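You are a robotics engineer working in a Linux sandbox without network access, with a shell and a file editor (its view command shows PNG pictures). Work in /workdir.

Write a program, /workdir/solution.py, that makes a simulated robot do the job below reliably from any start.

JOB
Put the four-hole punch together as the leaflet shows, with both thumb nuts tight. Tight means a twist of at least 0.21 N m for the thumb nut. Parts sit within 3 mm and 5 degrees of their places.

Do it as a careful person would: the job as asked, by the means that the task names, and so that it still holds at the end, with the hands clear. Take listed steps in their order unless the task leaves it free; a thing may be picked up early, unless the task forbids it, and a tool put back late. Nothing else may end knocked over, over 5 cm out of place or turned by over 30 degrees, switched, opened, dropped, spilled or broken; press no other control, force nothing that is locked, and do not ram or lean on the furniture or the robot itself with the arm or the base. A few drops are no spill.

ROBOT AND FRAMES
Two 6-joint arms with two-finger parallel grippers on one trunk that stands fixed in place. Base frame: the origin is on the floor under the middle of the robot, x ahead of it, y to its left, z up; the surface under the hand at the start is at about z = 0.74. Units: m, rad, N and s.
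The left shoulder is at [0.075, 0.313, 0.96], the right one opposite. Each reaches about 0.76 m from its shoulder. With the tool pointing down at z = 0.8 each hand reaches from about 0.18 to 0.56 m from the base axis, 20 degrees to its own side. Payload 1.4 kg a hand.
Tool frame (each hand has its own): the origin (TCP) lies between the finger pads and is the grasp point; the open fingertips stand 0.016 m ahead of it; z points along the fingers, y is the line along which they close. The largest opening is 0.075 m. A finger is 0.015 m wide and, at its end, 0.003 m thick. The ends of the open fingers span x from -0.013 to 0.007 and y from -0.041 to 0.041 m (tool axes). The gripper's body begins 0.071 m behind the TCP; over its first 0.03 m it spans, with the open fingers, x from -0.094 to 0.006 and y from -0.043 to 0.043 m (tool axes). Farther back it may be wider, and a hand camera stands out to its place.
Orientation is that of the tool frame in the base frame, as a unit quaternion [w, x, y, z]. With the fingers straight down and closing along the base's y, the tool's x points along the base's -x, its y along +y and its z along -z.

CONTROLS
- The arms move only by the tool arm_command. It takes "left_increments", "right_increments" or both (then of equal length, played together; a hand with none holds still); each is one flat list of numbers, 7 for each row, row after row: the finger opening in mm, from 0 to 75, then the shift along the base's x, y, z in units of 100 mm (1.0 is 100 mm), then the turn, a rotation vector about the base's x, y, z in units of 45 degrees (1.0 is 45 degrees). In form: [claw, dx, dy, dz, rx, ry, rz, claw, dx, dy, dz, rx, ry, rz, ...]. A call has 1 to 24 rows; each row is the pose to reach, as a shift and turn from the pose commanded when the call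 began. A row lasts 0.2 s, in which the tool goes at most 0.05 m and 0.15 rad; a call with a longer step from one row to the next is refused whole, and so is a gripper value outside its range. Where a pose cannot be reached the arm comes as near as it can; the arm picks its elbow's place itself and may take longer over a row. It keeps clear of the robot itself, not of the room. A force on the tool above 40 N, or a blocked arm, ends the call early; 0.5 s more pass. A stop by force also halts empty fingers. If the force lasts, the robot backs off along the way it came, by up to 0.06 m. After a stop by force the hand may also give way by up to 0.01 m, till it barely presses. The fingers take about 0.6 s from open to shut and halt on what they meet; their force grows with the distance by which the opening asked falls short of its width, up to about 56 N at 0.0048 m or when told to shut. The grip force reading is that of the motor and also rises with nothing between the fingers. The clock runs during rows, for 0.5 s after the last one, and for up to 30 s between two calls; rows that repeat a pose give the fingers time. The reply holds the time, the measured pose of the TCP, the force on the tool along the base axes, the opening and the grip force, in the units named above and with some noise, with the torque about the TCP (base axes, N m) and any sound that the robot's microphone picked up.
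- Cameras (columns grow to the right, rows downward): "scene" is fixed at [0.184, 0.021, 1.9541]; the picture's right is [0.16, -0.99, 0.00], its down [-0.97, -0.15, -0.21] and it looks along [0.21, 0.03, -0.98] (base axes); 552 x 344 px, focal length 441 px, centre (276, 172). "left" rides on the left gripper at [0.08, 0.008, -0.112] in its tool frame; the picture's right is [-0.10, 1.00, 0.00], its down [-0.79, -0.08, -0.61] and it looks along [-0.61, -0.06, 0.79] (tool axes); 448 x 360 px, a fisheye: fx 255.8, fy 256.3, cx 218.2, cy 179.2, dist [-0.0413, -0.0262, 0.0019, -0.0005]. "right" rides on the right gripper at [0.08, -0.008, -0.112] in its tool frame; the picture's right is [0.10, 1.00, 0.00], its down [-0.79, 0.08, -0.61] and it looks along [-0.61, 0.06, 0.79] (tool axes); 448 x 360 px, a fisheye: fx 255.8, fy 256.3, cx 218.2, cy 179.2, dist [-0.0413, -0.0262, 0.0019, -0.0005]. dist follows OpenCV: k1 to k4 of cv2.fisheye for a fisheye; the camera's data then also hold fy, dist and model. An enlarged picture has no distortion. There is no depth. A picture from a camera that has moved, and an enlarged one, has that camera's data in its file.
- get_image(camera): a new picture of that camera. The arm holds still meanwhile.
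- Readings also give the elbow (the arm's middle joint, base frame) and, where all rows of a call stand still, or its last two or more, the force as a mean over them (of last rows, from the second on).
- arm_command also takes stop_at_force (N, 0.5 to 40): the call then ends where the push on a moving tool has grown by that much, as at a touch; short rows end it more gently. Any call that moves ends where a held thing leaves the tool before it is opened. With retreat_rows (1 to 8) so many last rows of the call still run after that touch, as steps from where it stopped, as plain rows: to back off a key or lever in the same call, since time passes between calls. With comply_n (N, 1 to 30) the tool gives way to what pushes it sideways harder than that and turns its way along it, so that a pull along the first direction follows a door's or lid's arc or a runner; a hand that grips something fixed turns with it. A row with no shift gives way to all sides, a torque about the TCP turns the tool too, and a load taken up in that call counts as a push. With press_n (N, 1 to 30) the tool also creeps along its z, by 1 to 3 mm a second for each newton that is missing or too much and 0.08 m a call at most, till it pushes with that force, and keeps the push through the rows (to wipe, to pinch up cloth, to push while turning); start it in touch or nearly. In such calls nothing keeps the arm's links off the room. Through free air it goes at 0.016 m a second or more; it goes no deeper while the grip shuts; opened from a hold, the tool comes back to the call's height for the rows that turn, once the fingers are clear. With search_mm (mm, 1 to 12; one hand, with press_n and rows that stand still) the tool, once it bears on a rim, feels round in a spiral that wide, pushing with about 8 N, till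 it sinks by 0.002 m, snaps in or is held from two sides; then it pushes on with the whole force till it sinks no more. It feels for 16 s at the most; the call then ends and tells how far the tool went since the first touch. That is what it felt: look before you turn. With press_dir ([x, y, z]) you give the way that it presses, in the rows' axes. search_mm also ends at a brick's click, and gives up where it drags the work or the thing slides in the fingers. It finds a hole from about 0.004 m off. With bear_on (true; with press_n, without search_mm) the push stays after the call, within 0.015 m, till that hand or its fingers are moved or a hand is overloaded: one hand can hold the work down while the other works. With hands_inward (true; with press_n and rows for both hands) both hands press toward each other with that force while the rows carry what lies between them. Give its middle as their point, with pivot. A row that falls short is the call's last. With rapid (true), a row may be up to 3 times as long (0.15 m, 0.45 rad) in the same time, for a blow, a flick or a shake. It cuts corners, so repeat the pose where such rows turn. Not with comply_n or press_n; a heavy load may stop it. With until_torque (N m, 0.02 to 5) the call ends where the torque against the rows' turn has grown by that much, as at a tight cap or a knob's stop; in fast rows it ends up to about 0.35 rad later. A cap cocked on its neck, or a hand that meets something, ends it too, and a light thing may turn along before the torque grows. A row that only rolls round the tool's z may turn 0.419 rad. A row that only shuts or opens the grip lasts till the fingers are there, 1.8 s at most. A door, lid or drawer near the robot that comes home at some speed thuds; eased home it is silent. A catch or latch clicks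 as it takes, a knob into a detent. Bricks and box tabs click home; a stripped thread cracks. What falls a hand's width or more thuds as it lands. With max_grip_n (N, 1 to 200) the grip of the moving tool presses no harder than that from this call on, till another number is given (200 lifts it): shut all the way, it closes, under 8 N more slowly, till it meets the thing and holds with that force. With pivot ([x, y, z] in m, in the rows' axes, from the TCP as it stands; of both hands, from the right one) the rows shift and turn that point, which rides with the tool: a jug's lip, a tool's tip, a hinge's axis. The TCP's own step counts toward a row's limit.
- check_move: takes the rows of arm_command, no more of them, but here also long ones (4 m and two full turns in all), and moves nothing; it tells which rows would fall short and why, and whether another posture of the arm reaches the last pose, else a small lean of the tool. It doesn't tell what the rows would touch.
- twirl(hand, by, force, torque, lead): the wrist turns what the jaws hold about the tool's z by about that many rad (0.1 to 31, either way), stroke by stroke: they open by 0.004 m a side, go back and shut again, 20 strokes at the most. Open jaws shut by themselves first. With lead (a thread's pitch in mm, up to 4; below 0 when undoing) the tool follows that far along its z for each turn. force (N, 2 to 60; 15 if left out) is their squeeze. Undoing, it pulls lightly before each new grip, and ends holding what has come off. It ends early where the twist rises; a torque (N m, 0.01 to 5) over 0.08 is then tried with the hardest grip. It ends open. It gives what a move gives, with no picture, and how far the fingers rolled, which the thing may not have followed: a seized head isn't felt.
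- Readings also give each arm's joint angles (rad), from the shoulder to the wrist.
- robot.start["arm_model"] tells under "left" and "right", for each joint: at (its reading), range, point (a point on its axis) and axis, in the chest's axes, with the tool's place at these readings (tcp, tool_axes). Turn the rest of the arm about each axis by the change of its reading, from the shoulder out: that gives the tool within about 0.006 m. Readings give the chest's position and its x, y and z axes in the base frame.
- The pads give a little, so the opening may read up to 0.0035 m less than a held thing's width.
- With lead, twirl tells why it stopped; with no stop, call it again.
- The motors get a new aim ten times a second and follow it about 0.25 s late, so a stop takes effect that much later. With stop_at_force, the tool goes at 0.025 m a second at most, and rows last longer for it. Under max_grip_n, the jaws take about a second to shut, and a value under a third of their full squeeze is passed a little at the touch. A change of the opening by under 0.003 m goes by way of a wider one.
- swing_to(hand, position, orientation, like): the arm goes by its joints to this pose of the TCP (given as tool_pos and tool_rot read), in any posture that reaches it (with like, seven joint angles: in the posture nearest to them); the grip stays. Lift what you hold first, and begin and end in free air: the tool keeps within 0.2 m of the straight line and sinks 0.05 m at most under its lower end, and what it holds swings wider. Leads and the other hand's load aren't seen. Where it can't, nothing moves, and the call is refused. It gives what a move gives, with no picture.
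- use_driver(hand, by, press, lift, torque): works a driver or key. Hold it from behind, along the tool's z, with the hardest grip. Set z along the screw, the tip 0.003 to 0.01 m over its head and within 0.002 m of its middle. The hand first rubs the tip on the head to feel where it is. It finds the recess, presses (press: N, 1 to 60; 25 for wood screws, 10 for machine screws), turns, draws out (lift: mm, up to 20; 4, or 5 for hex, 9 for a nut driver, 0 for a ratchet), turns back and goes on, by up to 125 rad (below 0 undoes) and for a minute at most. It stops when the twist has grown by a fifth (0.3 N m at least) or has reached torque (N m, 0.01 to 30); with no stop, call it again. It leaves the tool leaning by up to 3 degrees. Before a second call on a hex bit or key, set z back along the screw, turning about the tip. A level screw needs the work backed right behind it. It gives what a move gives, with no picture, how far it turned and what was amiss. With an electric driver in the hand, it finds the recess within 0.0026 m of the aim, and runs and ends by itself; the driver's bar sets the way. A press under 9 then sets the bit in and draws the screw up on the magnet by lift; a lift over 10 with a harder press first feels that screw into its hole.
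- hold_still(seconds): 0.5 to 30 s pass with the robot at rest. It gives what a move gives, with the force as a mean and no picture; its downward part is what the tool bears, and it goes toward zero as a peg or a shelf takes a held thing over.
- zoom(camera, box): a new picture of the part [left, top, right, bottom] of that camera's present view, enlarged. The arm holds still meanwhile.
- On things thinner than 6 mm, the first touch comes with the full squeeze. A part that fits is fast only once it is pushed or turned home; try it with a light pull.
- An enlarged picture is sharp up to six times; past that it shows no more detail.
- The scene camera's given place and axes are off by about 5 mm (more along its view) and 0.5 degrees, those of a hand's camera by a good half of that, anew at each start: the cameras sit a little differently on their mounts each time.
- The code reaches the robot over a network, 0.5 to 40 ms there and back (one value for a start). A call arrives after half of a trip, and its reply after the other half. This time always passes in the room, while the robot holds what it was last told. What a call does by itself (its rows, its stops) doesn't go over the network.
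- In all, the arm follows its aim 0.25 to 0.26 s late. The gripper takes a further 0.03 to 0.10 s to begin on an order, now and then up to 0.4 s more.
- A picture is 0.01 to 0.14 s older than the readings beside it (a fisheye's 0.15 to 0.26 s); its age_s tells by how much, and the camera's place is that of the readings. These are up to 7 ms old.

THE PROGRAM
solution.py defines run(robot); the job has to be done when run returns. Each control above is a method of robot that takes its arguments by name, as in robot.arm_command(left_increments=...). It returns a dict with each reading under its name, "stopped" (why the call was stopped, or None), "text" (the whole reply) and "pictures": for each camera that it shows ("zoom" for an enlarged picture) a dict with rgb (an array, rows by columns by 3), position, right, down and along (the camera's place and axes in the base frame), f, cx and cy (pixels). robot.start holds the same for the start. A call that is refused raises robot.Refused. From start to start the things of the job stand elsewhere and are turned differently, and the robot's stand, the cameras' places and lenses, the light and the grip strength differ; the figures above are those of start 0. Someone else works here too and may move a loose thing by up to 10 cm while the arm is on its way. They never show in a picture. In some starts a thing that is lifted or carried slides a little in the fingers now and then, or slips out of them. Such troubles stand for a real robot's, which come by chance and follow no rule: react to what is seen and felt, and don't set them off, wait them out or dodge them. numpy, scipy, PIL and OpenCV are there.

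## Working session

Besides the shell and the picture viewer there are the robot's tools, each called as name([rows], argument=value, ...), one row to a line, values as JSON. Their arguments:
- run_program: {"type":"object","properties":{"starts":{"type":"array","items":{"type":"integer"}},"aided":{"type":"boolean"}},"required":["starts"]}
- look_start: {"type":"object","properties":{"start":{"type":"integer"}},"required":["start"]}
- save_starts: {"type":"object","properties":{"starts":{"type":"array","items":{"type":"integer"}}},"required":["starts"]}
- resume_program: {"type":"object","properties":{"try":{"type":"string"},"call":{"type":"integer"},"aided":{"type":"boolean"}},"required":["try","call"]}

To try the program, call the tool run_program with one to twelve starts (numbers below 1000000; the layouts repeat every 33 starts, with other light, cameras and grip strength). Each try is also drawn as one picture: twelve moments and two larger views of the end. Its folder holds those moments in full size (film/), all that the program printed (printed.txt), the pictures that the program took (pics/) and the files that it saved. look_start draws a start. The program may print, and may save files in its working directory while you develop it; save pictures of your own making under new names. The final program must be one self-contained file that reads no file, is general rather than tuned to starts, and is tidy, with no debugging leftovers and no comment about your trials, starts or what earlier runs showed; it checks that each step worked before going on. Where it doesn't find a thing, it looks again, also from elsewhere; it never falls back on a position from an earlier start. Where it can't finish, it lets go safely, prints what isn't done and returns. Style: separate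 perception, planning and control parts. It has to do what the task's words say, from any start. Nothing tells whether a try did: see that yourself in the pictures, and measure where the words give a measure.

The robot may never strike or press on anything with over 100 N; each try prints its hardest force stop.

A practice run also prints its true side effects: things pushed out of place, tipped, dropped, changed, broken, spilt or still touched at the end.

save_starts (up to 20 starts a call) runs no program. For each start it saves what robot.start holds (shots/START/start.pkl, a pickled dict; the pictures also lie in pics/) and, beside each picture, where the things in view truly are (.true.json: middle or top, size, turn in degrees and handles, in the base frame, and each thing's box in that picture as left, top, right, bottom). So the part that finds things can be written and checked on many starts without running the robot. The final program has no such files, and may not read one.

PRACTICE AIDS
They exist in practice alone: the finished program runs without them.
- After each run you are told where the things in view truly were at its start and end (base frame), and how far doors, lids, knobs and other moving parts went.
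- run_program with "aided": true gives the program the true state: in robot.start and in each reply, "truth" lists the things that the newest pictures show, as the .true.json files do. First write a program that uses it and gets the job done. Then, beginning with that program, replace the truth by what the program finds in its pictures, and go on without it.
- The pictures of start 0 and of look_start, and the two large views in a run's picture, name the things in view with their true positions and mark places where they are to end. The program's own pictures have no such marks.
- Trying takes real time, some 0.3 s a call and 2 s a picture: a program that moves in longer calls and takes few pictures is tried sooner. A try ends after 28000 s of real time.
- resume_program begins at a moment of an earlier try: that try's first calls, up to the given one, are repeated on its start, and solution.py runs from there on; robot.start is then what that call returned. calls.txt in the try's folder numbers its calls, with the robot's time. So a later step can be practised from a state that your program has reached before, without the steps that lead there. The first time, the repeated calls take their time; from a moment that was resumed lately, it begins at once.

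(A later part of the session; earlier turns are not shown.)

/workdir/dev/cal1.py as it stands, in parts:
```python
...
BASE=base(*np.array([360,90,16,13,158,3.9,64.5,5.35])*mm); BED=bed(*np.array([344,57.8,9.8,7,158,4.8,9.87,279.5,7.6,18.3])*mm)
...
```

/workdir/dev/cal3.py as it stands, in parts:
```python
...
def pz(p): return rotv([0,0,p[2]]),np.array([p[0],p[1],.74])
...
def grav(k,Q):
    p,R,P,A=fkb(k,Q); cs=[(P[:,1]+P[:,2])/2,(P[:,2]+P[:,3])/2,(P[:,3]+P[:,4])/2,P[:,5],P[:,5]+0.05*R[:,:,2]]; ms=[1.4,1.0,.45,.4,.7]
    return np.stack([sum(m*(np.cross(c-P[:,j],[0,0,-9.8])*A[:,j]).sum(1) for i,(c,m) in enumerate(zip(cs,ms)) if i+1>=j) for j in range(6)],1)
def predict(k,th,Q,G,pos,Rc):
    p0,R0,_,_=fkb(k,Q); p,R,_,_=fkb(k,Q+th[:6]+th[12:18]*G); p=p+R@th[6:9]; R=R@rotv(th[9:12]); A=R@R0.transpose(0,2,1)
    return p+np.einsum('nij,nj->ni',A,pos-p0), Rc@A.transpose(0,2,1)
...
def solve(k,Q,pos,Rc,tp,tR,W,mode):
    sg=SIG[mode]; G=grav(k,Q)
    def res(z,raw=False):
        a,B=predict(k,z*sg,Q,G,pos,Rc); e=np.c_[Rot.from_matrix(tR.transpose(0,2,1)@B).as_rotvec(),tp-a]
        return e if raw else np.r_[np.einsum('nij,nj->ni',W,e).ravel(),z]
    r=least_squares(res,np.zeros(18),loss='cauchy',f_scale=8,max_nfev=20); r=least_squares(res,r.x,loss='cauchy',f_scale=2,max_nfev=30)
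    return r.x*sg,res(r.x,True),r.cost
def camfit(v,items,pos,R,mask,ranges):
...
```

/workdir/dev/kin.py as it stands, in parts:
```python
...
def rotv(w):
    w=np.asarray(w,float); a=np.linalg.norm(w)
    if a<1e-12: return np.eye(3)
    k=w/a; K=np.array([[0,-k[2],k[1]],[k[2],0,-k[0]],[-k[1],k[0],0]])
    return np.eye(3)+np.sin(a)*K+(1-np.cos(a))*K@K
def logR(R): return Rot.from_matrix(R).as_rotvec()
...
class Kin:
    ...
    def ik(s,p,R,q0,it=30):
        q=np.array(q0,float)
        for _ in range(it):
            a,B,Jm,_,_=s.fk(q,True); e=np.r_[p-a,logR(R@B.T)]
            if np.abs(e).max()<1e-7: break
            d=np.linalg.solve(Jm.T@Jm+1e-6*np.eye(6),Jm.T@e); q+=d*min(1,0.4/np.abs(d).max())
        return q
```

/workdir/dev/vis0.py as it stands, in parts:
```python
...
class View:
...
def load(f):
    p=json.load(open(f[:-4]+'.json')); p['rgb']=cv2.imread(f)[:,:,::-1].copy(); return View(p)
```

View /tmp/a.png

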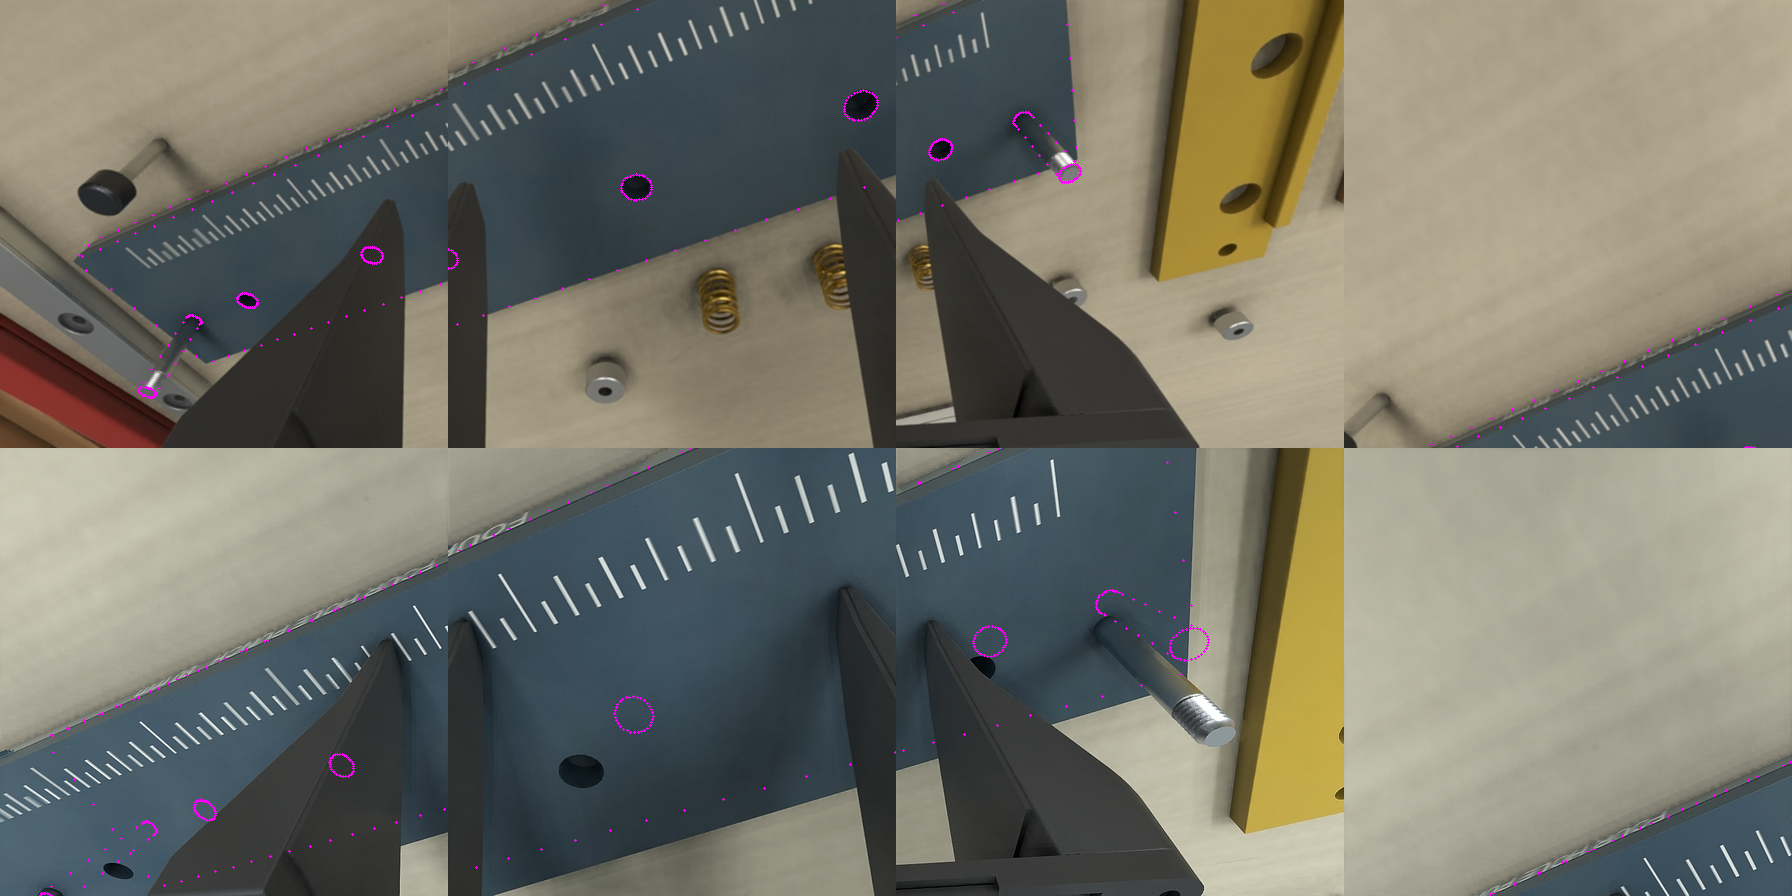

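```bash
cd /workdir; python3 - <<'E'
import pickle,numpy as np
st,LOG=pickle.load(open('runs/009_start15/log.pkl','rb'))
for l in LOG[:34:2]: print(l[0],l[1],l[2]['time'],l[2]['left_tool_pos'],l[2]['left_wrist_force'],l[2]['stopped'],l[2]['left_joint angles'])
E
grep -v zoom runs/009_start15/calls.txt | head -8; tail -5 runs/009_start15/printed.txt
```

```text
left local 5.7 [0.4404, -0.0041, 0.8602] [-6.8, 3.8, -0.6] None [0.653, 1.04, 0.0, 0.73, 1.255, 1.602, 0.358]
left local 9.0 [0.4953, -0.04, 0.8316] [-19.0, 12.3, 6.4] stopped in row 3 (left hand): the force on the tool passed its limit at 40 N (the readings are from after the stop); the commanded pose is now the measured one [0.621, 1.297, 0.0, 0.349, 1.206, 1.525, 0.356]
left local 11.3 [0.4818, -0.0303, 0.7929] [-1.8, 0.7, -3.3] None [0.623, 1.447, 0.0, 0.19, 1.314, 1.527, 0.354]
left local 13.3 [0.4791, -0.0289, 0.8073] [-5.4, 2.8, -2.5] None [0.623, 1.511, 0.0, -0.002, 1.429, 1.527, 0.354]
left local 15.9 [0.4889, -0.0184, 0.8018] [-2.1, 2.1, -1.7] stopped in row 2 (left hand): the arm was blocked; the commanded pose is now the measured one [0.597, 1.452, 0.0, 0.145, 1.353, 1.524, 0.333]
left local 19.5 [0.4984, -0.0415, 0.8369] [-1.8, 0.6, -0.2] stopped in row 3 (left hand): the arm was blocked; the commanded pose is now the measured one [0.621, 1.384, 0.0, 0.15, 1.299, 1.529, 0.358]
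left local 21.9 [0.5004, -0.0379, 0.8499] [4.6, -3.2, 3.3] None [0.614, 1.414, 0.0, 0.037, 1.363, 1.525, 0.349]
left global 25.8 [0.4763, 0.0088, 0.8495] [1.2, -1.7, -0.3] None [0.602, 1.407, 0.0, 0.037, 1.55, 1.513, -0.119]
left global 30.5 [0.4969, 0.0571, 0.8226] [-3.2, 2.0, -1.4] None [0.499, 1.477, 0.0, 0.007, 1.567, 1.555, 0.044]
left global 34.6 [0.4831, -0.0145, 0.8686] [3.3, -2.0, 1.1] None [0.665, 1.368, 0.0, 0.038, 1.534, 1.827, 0.74]
left global 39.2 [0.4965, 0.024, 0.8334] [-2.9, 0.9, -1.1] None [0.48, 1.463, 0.0, 0.007, 1.567, 1.503, 0.813]
left global 43.7 [0.5167, 0.0664, 0.8225] [-5.4, 2.4, -3.3] None [0.429, 1.48, 0.0, -0.002, 1.569, 1.621, 0.768]
left global 48.2 [0.5038, 0.0186, 0.8475] [1.1, -1.1, 0.3] None [0.55, 1.407, 0.0, 0.04, 1.55, 1.735, 0.935]
left global 52.8 [0.4804, 0.0117, 0.8524] [1.9, -1.3, 0.0] None [0.592, 1.4, 0.0, 0.04, 1.545, 1.508, -0.124]
left global 57.3 [0.4539, -0.0539, 0.849] [-2.3, 0.9, -0.5] None [0.656, 1.431, 0.0, 0.005, 1.548, 1.543, 0.946]
left global 61.9 [0.5087, 0.0671, 0.8436] [-1.5, 1.4, -0.7] None [0.494, 1.435, 0.0, 0.005, 1.569, 1.573, -0.173]
left global 66.8 [0.4895, 0.0292, 0.854] [-4.1, 3.8, -3.4] None [0.553, 1.412, 0.0, 0.007, 1.569, 1.504, -0.145]
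1 1.1 s swing_to
2 2.7 s swing_to
3 4.6 s swing_to
4 5.7 s arm_command
10 7.0 s arm_command
16 9.0 s arm_command
22 9.7 s arm_command
28 11.3 s arm_command
```

View /workdir/runs/009_start15/film.png

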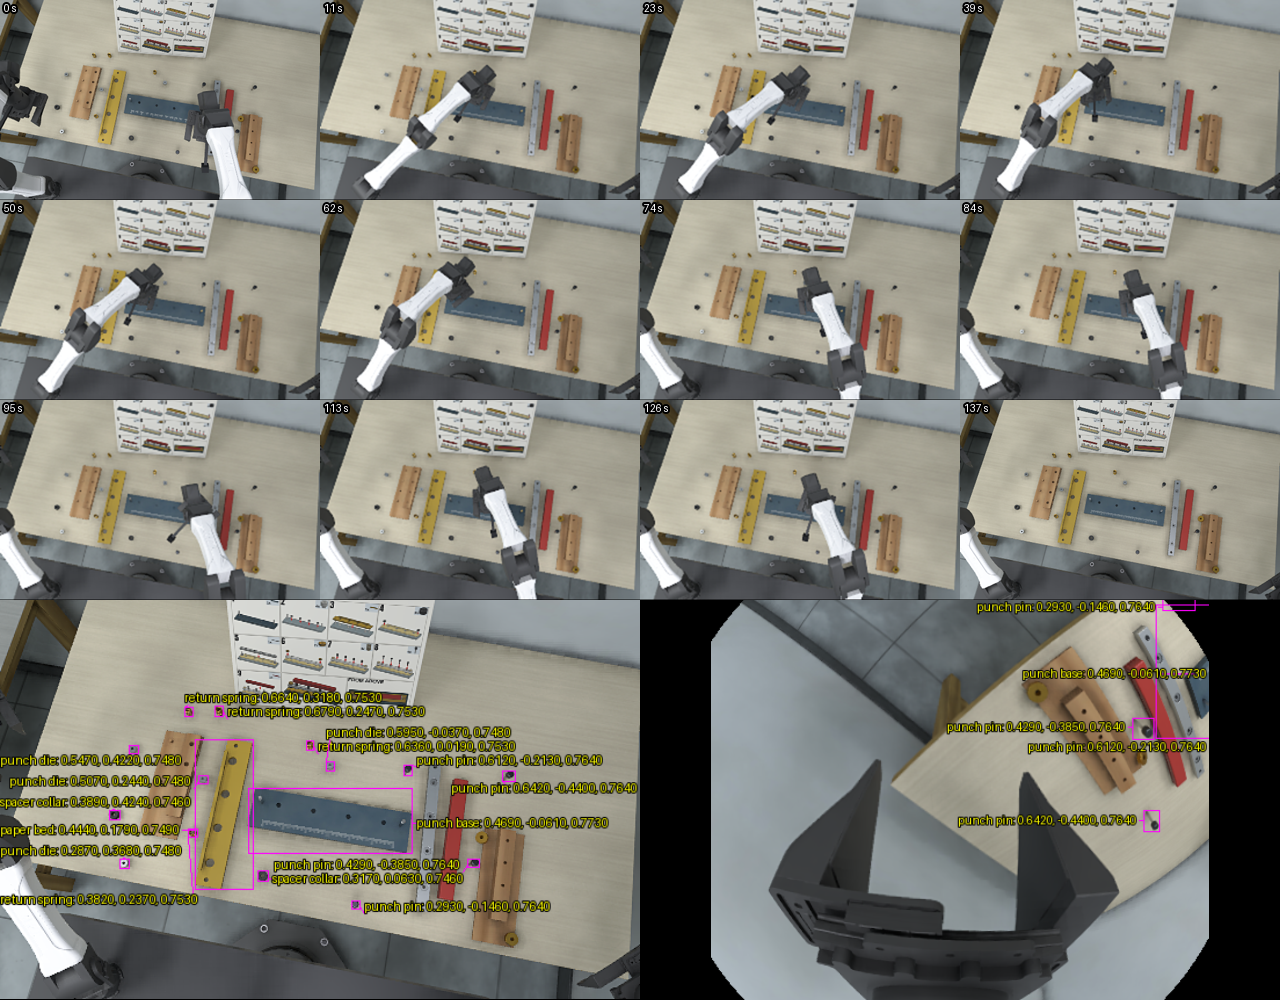

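```bash
cd /workdir; cat > solution.py <<'E'
import numpy as np, json, time,sys,pickle
sys.path.insert(0,'/workdir/dev')
from kin import *
np.set_printoptions(precision=1,suppress=True,linewidth=200)
DOWN=np.diag([-1.,1,-1])
def R2q(R): q=Rot.from_matrix(R).as_quat(); return [q[3],q[0],q[1],q[2]]
def ori(yaw,pitch,roll=0): return rotv([0,0,yaw])@rotv([0,-pitch,0])@rotv([roll,0,0])@DOWN
def run(robot):
    LOG=[]
    for h,sg in(('left',1),('right',-1)):
        r=robot.swing_to(hand=h,position=[0.2,0.55*sg,1.0],orientation=R2q(ori(0.9*sg,0)))
    h='left'; k=Kin(robot.start['arm_model'][h]); az=-0.66; d=np.array([np.cos(az),np.sin(az),0])
    for pitch in (0.1,0.5):
        R=ori(az,pitch); p=np.array([0.06,0.3,0.88])+d*(0.33+pitch*0.2)
        r=robot.swing_to(hand=h,position=list(p),orientation=R2q(R)); print(r['stopped'])
        for i in range(12):
            r=robot.arm_command(left_increments=[x for j in range(1,5) for x in [75,*(d*0.05*j),0,0,0]]); p=p+d*0.02
            q=np.array(r[h+'_joint angles'])[J]; qc=k.ik(p,R,q); S=[]
            for j in range(3):
                r2=robot.hold_still(seconds=0.5); S.append((np.array(r2[h+'_tool_pos'])-p)@d*1e3)
            print('%.3f'%np.linalg.norm(p[:2]-[.06,.3]),np.round(q,2).tolist(),(q-qc)*1e3,r[h+'_wrist_force'],np.array(S),r['stopped'],r2['stopped'])
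            pic=robot.get_image(camera=h)['pictures'][h]
            LOG.append((h,{a:b for a,b in r2.items() if a!='pictures'},pic,q))
            if r['stopped'] or r2['stopped'] or qc[2]<0.5 or abs(S[-1])>15: break
    pickle.dump((robot.start,LOG),open('log.pkl','wb'))
E
```

```text
(no output)
```

run_program(starts=[15])

```text
start 15: the program ran to its end; ended at 72 s after 79 calls; force stops 3, the hardest at 40 N; side effects: none; picture: runs/010_start15/film.png
truly, at the start (base frame, m): punch base middle [0.469, -0.061, 0.773], turned -89.0 degrees; punch die middle [0.287, 0.368, 0.748], turned -116.0 degrees; return spring middle [0.636, 0.019, 0.753], turned 118.0 degrees; punch pin middle [0.429, -0.385, 0.764], turned -114.0 degrees; punch die middle [0.595, -0.037, 0.748], turned 0.0 degrees; return spring middle [0.382, 0.237, 0.753], turned 177.0 degrees; punch pin middle [0.293, -0.146, 0.764], turned 112.0 degrees; punch die middle [0.547, 0.422, 0.748], turned 113.0 degrees; return spring middle [0.679, 0.247, 0.753], turned 131.0 degrees; punch pin middle [0.612, -0.213, 0.764], turned -174.0 degrees; punch die middle [0.507, 0.244, 0.748], turned -1.0 degrees; return spring middle [0.664, 0.318, 0.753], turned -142.0 degrees; punch pin middle [0.642, -0.44, 0.764], turned 44.0 degrees; spacer collar middle [0.389, 0.424, 0.746], turned 101.0 degrees; spacer collar middle [0.317, 0.063, 0.746], turned -177.0 degrees; paper bed middle [0.444, 0.179, 0.749], turned 1.0 degrees
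truly, at the end (base frame, m): punch base middle [0.469, -0.061, 0.773], turned -89.0 degrees; punch die middle [0.287, 0.368, 0.748], turned -116.0 degrees; return spring middle [0.636, 0.019, 0.753], turned 118.0 degrees; punch pin middle [0.429, -0.385, 0.764], turned -114.0 degrees; punch die middle [0.595, -0.037, 0.748], turned 0.0 degrees; return spring middle [0.382, 0.237, 0.753], turned 177.0 degrees; punch pin middle [0.293, -0.146, 0.764], turned 112.0 degrees; punch die middle [0.547, 0.422, 0.748], turned 113.0 degrees; return spring middle [0.679, 0.247, 0.753], turned 131.0 degrees; punch pin middle [0.612, -0.213, 0.764], turned -174.0 degrees; punch die middle [0.507, 0.244, 0.748], turned -1.0 degrees; return spring middle [0.664, 0.318, 0.753], turned -142.0 degrees; punch pin middle [0.642, -0.44, 0.764], turned 44.0 degrees; spacer collar middle [0.389, 0.424, 0.746], turned 101.0 degrees; spacer collar middle [0.317, 0.063, 0.746], turned -177.0 degrees; paper bed middle [0.444, 0.179, 0.749], turned 1.0 degrees
None
0.370 [0.66, 0.5, 1.58, 0.96, 1.57, 0.0] [ 0.9 -4.5  2.6 -1.5  2.1  2. ] [-2.3, 1.4, -1.4] [0.8 0.8 0.8] None None
0.390 [0.66, 0.57, 1.47, 0.99, 1.57, 0.0] [-0.1 -4.1  2.7 -7.   0.1 -0. ] [-0.9, 0.7, 0.1] [1.2 1.3 1.3] None None
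0.410 [0.66, 0.65, 1.34, 1.04, 1.57, -0.0] [-2.1 -8.1  7.9 -8.2  0.1 -2. ] [-1.4, 1.5, -0.2] [0.6 0.7 0.7] None None
0.430 [0.66, 0.74, 1.19, 1.1, 1.57, -0.0] [ 0.9 -7.2  5.2 -7.4  0.1 -2. ] [-2.3, 1.6, 0.6] [1. 1. 1.] None None
0.450 [0.66, 0.84, 1.02, 1.18, 1.57, -0.0] [ -0.1 -11.2  10.3  -7.5   0.1  -2. ] [-6.7, 3.9, -2.2] [0.4 0.4 0.4] None None
0.470 [0.66, 0.96, 0.81, 1.27, 1.57, -0.0] [ -0.1  -9.7  28.5 -14.3   0.1  -3. ] [-3.1, 4.1, -1.5] [-2.2 -2.2 -2.1] None None
0.490 [0.66, 1.18, 0.45, 1.2, 1.57, -0.0] [  -2.1  -91.7  258.8 -380.4    0.1   -3. ] [-16.3, 12.4, -9.1] [57.5 34.4 28.8] None stopped (left hand): the force on the tool passed its limit at 40 N (the readings are from after the stop); the commanded pose is now the measured one
None
0.450 [0.66, 0.5, 1.67, 0.53, 1.58, 0.0] [  0.9  44.  -28.2  47.8   5.1   0. ] [3.7, -2.8, 0.1] [ 0.  -0.  -2.6] None None
0.470 [0.66, 0.52, 1.6, 0.52, 1.58, -0.0] [-0.1 -7.8  5.6 -4.1  5.1 -2. ] [-1.3, 0.6, -0.6] [-0.1 -0.1 -0.1] None None
0.490 [0.66, 0.6, 1.47, 0.56, 1.57, -0.0] [-0.1 -4.6  3.5 -4.3  2.1 -2. ] [-1.2, 1.4, -0.5] [0.7 0.7 0.8] None None
0.510 [0.66, 0.68, 1.34, 0.61, 1.57, -0.0] [-0.1 -6.8  4.6 -6.2  2.1 -2. ] [-1.6, 1.3, 0.3] [0.8 0.8 0.8] None None
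0.530 [0.66, 0.76, 1.19, 0.68, 1.57, -0.0] [ 0.9 -8.2  3.7 -2.9  2.1 -2. ] [-4.4, 5.1, -0.8] [0.4 0.4 0.4] None None
0.550 [0.66, 0.86, 1.02, 0.75, 1.57, -0.0] [ -2.1 -10.6  10.7  -9.5   2.1  -3. ] [-2.5, 1.7, -0.6] [1. 1. 1.] None None
0.570 [0.66, 0.98, 0.81, 0.85, 1.57, -0.0] [ -0.1 -10.5  23.7 -12.6   2.1  -3. ] [-4.4, 3.6, -0.6] [-1.8 -1.7 -1.6] None None
0.590 [0.66, 1.19, 0.46, 1.04, 1.57, -0.0] [  -2.1  -98.1  243.5 -104.7    0.1   -3. ] [-11.7, 10.0, -2.9] [-39.  -44.3 -44.1] None None
```

```bash
cd /workdir; head -8 runs/010_start15/printed.txt; cat > dev/cal5.py <<'E'
from cal3 import *
st,LOG=pickle.load(open(sys.argv[1]+'/log.pkl','rb')); _,P,_=pickle.load(open(f'/tmp/cal15.pkl','rb')); OLD=pickle.load(open(f'/tmp/cal15b.pkl','rb'))
h='left'; k=Kin(st['arm_model'][h]); th=solve(*OLD[h][:7],'both')[0]
V=[View(o[2]) for o in LOG]; Q=np.array([np.array(o[1][h+'_joint angles'])[J] for o in LOG]); pos=np.array([v.pos for v in V]); Rc=np.array([v.R for v in V])
O=[o[2] for o in pickle.load(open('runs/007_start15/log.pkl','rb'))[1] if o[0]==h]; d=np.percentile([v['rgb'].astype(float).mean(2) for v in O],85,axis=0)<95; dark=cv2.dilate(d.astype(np.uint8),np.ones((7,7)))>0
a,B=predict(k,th,Q,grav(k,Q),pos,Rc); ims=[]
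for i,v in enumerate(V):
    best=None
    for tr in range(25):
        w=np.random.randn(3)*0.03*(tr>0); r=camfit(v,[(BASE,*pz(P['base'])),(BED,*pz(P['bed']))],a[i]+np.random.randn(3)*0.005*(tr>0),B[i]@rotv(w),dark,(10,8,5,4,3,2,2)); sc=r[2]/(r[4]+.1)
        if best is None or sc>best[0]: best=(sc,r)
    tp,tR,N,Hs,m=best[1]; A=tR.T@Rc[i]; p0,R0=k.fk(Q[i]); tcp=tp+A@(p0-pos[i]); qt=k.ik(tcp,A@R0,Q[i])
    print(Q[i],N,'%.2f'%m,'dtcp',(tcp-p0)*1e3,'rot',np.degrees(logR(A)),'dq',np.degrees(qt-Q[i]))
E
OMP_NUM_THREADS=1 python3 dev/cal5.py runs/010_start15
```

```text
None
0.370 [0.66, 0.5, 1.58, 0.96, 1.57, 0.0] [ 0.9 -4.5  2.6 -1.5  2.1  2. ] [-2.3, 1.4, -1.4] [0.8 0.8 0.8] None None
0.390 [0.66, 0.57, 1.47, 0.99, 1.57, 0.0] [-0.1 -4.1  2.7 -7.   0.1 -0. ] [-0.9, 0.7, 0.1] [1.2 1.3 1.3] None None
0.410 [0.66, 0.65, 1.34, 1.04, 1.57, -0.0] [-2.1 -8.1  7.9 -8.2  0.1 -2. ] [-1.4, 1.5, -0.2] [0.6 0.7 0.7] None None
0.430 [0.66, 0.74, 1.19, 1.1, 1.57, -0.0] [ 0.9 -7.2  5.2 -7.4  0.1 -2. ] [-2.3, 1.6, 0.6] [1. 1. 1.] None None
0.450 [0.66, 0.84, 1.02, 1.18, 1.57, -0.0] [ -0.1 -11.2  10.3  -7.5   0.1  -2. ] [-6.7, 3.9, -2.2] [0.4 0.4 0.4] None None
0.470 [0.66, 0.96, 0.81, 1.27, 1.57, -0.0] [ -0.1  -9.7  28.5 -14.3   0.1  -3. ] [-3.1, 4.1, -1.5] [-2.2 -2.2 -2.1] None None
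0.490 [0.66, 1.18, 0.45, 1.2, 1.57, -0.0] [  -2.1  -91.7  258.8 -380.4    0.1   -3. ] [-16.3, 12.4, -9.1] [57.5 34.4 28.8] None stopped (left hand): the force on the tool passed its limit at 40 N (the readings are from after the stop); the commanded pose is now the measured one
[0.66 0.5  1.58 0.95 1.57 0.  ] 426 0.17 dtcp [ 8.56 15.92 -4.52] rot [ 6.98  4.86 -1.49] dq [-1.3   7.41 -9.39 10.    2.52 -2.87]
[0.66 0.57 1.47 0.99 1.57 0.  ] 371 0.20 dtcp [ 8.23 16.06 -4.71] rot [ 7.01  4.86 -1.4 ] dq [ -1.22   7.72 -10.36  10.7    2.54  -2.72]
[ 0.66  0.65  1.34  1.04  1.57 -0.  ] 391 0.21 dtcp [ 7.93 16.09 -5.07] rot [ 7.04  4.92 -1.4 ] dq [ -1.15   8.29 -11.72  11.55   2.55  -2.64]
[ 0.66  0.74  1.19  1.1   1.57 -0.  ] 404 0.20 dtcp [ 8.07 16.57 -5.57] rot [ 7.14  5.   -1.28] dq [ -1.16   9.47 -14.26  13.05   2.56  -2.53]
[ 0.66  0.84  1.02  1.18  1.57 -0.  ] 375 0.19 dtcp [ 7.82 17.46 -6.33] rot [ 7.28  5.08 -1.16] dq [ -1.17  11.64 -18.76  15.52   2.64  -2.41]
[ 0.66  0.96  0.81  1.27  1.57 -0.  ] 364 0.20 dtcp [ 5.62 19.21 -7.53] rot [ 7.32  5.2  -1.14] dq [ -1.15  24.56 -45.28  29.24   2.62  -2.34]
[0.66 1.2  0.66 1.1  1.57 0.  ] 257 0.31 dtcp [-10.5   32.52 -22.87] rot [ 8.25  6.47 -1.08] dq [ -1.2   12.8  -19.63  16.92   2.41  -2.52]
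[0.66 0.49 1.68 0.51 1.58 0.  ] 374 0.24 dtcp [  6.81  16.81 -18.11] rot [ 7.61  5.08 -0.73] dq [-1.2   7.35 -9.   10.23  2.05 -2.89]
[ 0.66  0.52  1.59  0.52  1.58 -0.  ] 334 0.21 dtcp [  7.61  16.08 -17.77] rot [ 7.66  5.01 -0.59] dq [-1.13  7.52 -9.92 10.96  2.06 -2.84]
[ 0.66  0.6   1.47  0.56  1.57 -0.  ] 367 0.20 dtcp [  7.87  16.36 -18.63] rot [ 7.67  5.04 -0.57] dq [ -1.13   7.98 -11.03  11.65   2.05  -2.83]
[ 0.66  0.68  1.34  0.61  1.57 -0.  ] 331 0.27 dtcp [  7.97  16.9  -18.69] rot [ 7.69  5.15 -0.57] dq [ -1.16   8.63 -12.67  12.74   1.99  -2.83]
[ 0.66  0.76  1.19  0.68  1.57 -0.  ] 308 0.25 dtcp [  7.33  17.73 -19.51] rot [ 7.59  4.89 -0.51] dq [ -1.12   9.08 -13.76  13.11   2.1   -2.77]
[ 0.66  0.86  1.02  0.75  1.57 -0.  ] 274 0.17 dtcp [  6.14  18.92 -20.12] rot [ 7.48  4.92 -0.63] dq [ -1.14  10.36 -16.61  14.65   1.97  -2.87]
[ 0.66  0.98  0.81  0.85  1.57 -0.  ] 222 0.18 dtcp [  3.06  21.45 -21.5 ] rot [ 7.45  4.71 -0.61] dq [ -1.09  13.09 -22.3   17.42   2.1   -2.81]
[ 0.66  1.21  0.6   1.04  1.57 -0.  ] 201 0.31 dtcp [ -9.98  29.89 -19.03] rot [ 7.5   5.46 -1.01] dq [ -1.02  12.07 -20.21  16.98   2.17  -2.56]
```

```bash
cd /workdir; ls -la; ls dev runs shots start0 start0/pics; wc -l dev/*.py; cat solution.py
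```

```text
total 36
drwxr-xr-x  8 agent agent 4096 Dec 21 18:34 .
drwxr-xr-x 22 root  root  4096 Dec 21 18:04 ..
drwx------  3 agent agent 4096 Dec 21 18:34 .config
drwxr-xr-x  3 agent agent 4096 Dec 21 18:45 dev
drwxr-xr-x  2 agent agent 4096 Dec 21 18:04 pics
drwxr-xr-x 16 agent agent 4096 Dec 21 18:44 runs
drwxr-xr-x 22 agent agent 4096 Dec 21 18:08 shots
-rw-r--r--  1 agent agent 1560 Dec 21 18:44 solution.py
drwxr-xr-x  3 agent agent 4096 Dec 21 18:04 start0
dev:
__pycache__
cal1.py
cal2.py
cal3.py
cal4.py
cal5.py
fit0.py
kin.py
meas.py
meas2.py
plot.py
sheet.py
truth.py
vis0.py

runs:
002_start8
003_start13
003_start3
004_start8
005_start8
006_start8
007_start15
007_start8
007_start9
008_start0
008_start4
009_start15
009_start9
010_start15

shots:
0
1
10
11
12
13
14
15
16
17
18
19
2
3
4
5
6
7
8
9

start0:
pics

start0/pics:
000_left.json
000_left.png
000_right.json
000_right.png
000_scene.json
000_scene.png
   59 dev/cal1.py
   49 dev/cal2.py
   57 dev/cal3.py
   52 dev/cal4.py
   13 dev/cal5.py
   75 dev/fit0.py
   32 dev/kin.py
   33 dev/meas.py
   14 dev/meas2.py
   20 dev/plot.py
   15 dev/sheet.py
    7 dev/truth.py
   30 dev/vis0.py
  456 total
import numpy as np, json, time,sys,pickle
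sys.path.insert(0,'/workdir/dev')
from kin import *
np.set_printoptions(precision=1,suppress=True,linewidth=200)
DOWN=np.diag([-1.,1,-1])
def R2q(R): q=Rot.from_matrix(R).as_quat(); return [q[3],q[0],q[1],q[2]]
def ori(yaw,pitch,roll=0): return rotv([0,0,yaw])@rotv([0,-pitch,0])@rotv([roll,0,0])@DOWN
def run(robot):
    LOG=[]
    for h,sg in(('left',1),('right',-1)):
        r=robot.swing_to(hand=h,position=[0.2,0.55*sg,1.0],orientation=R2q(ori(0.9*sg,0)))
    h='left'; k=Kin(robot.start['arm_model'][h]); az=-0.66; d=np.array([np.cos(az),np.sin(az),0])
    for pitch in (0.1,0.5):
        R=ori(az,pitch); p=np.array([0.06,0.3,0.88])+d*(0.33+pitch*0.2)
        r=robot.swing_to(hand=h,position=list(p),orientation=R2q(R)); print(r['stopped'])
        for i in range(12):
            r=robot.arm_command(left_increments=[x for j in range(1,5) for x in [75,*(d*0.05*j),0,0,0]]); p=p+d*0.02
            q=np.array(r[h+'_joint angles'])[J]; qc=k.ik(p,R,q); S=[]
            for j in range(3):
                r2=robot.hold_still(seconds=0.5); S.append((np.array(r2[h+'_tool_pos'])-p)@d*1e3)
            print('%.3f'%np.linalg.norm(p[:2]-[.06,.3]),np.round(q,2).tolist(),(q-qc)*1e3,r[h+'_wrist_force'],np.array(S),r['stopped'],r2['stopped'])
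            pic=robot.get_image(camera=h)['pictures'][h]
            LOG.append((h,{a:b for a,b in r2.items() if a!='pictures'},pic,q))
            if r['stopped'] or r2['stopped'] or qc[2]<0.5 or abs(S[-1])>15: break
    pickle.dump((robot.start,LOG),open('log.pkl','wb'))
```

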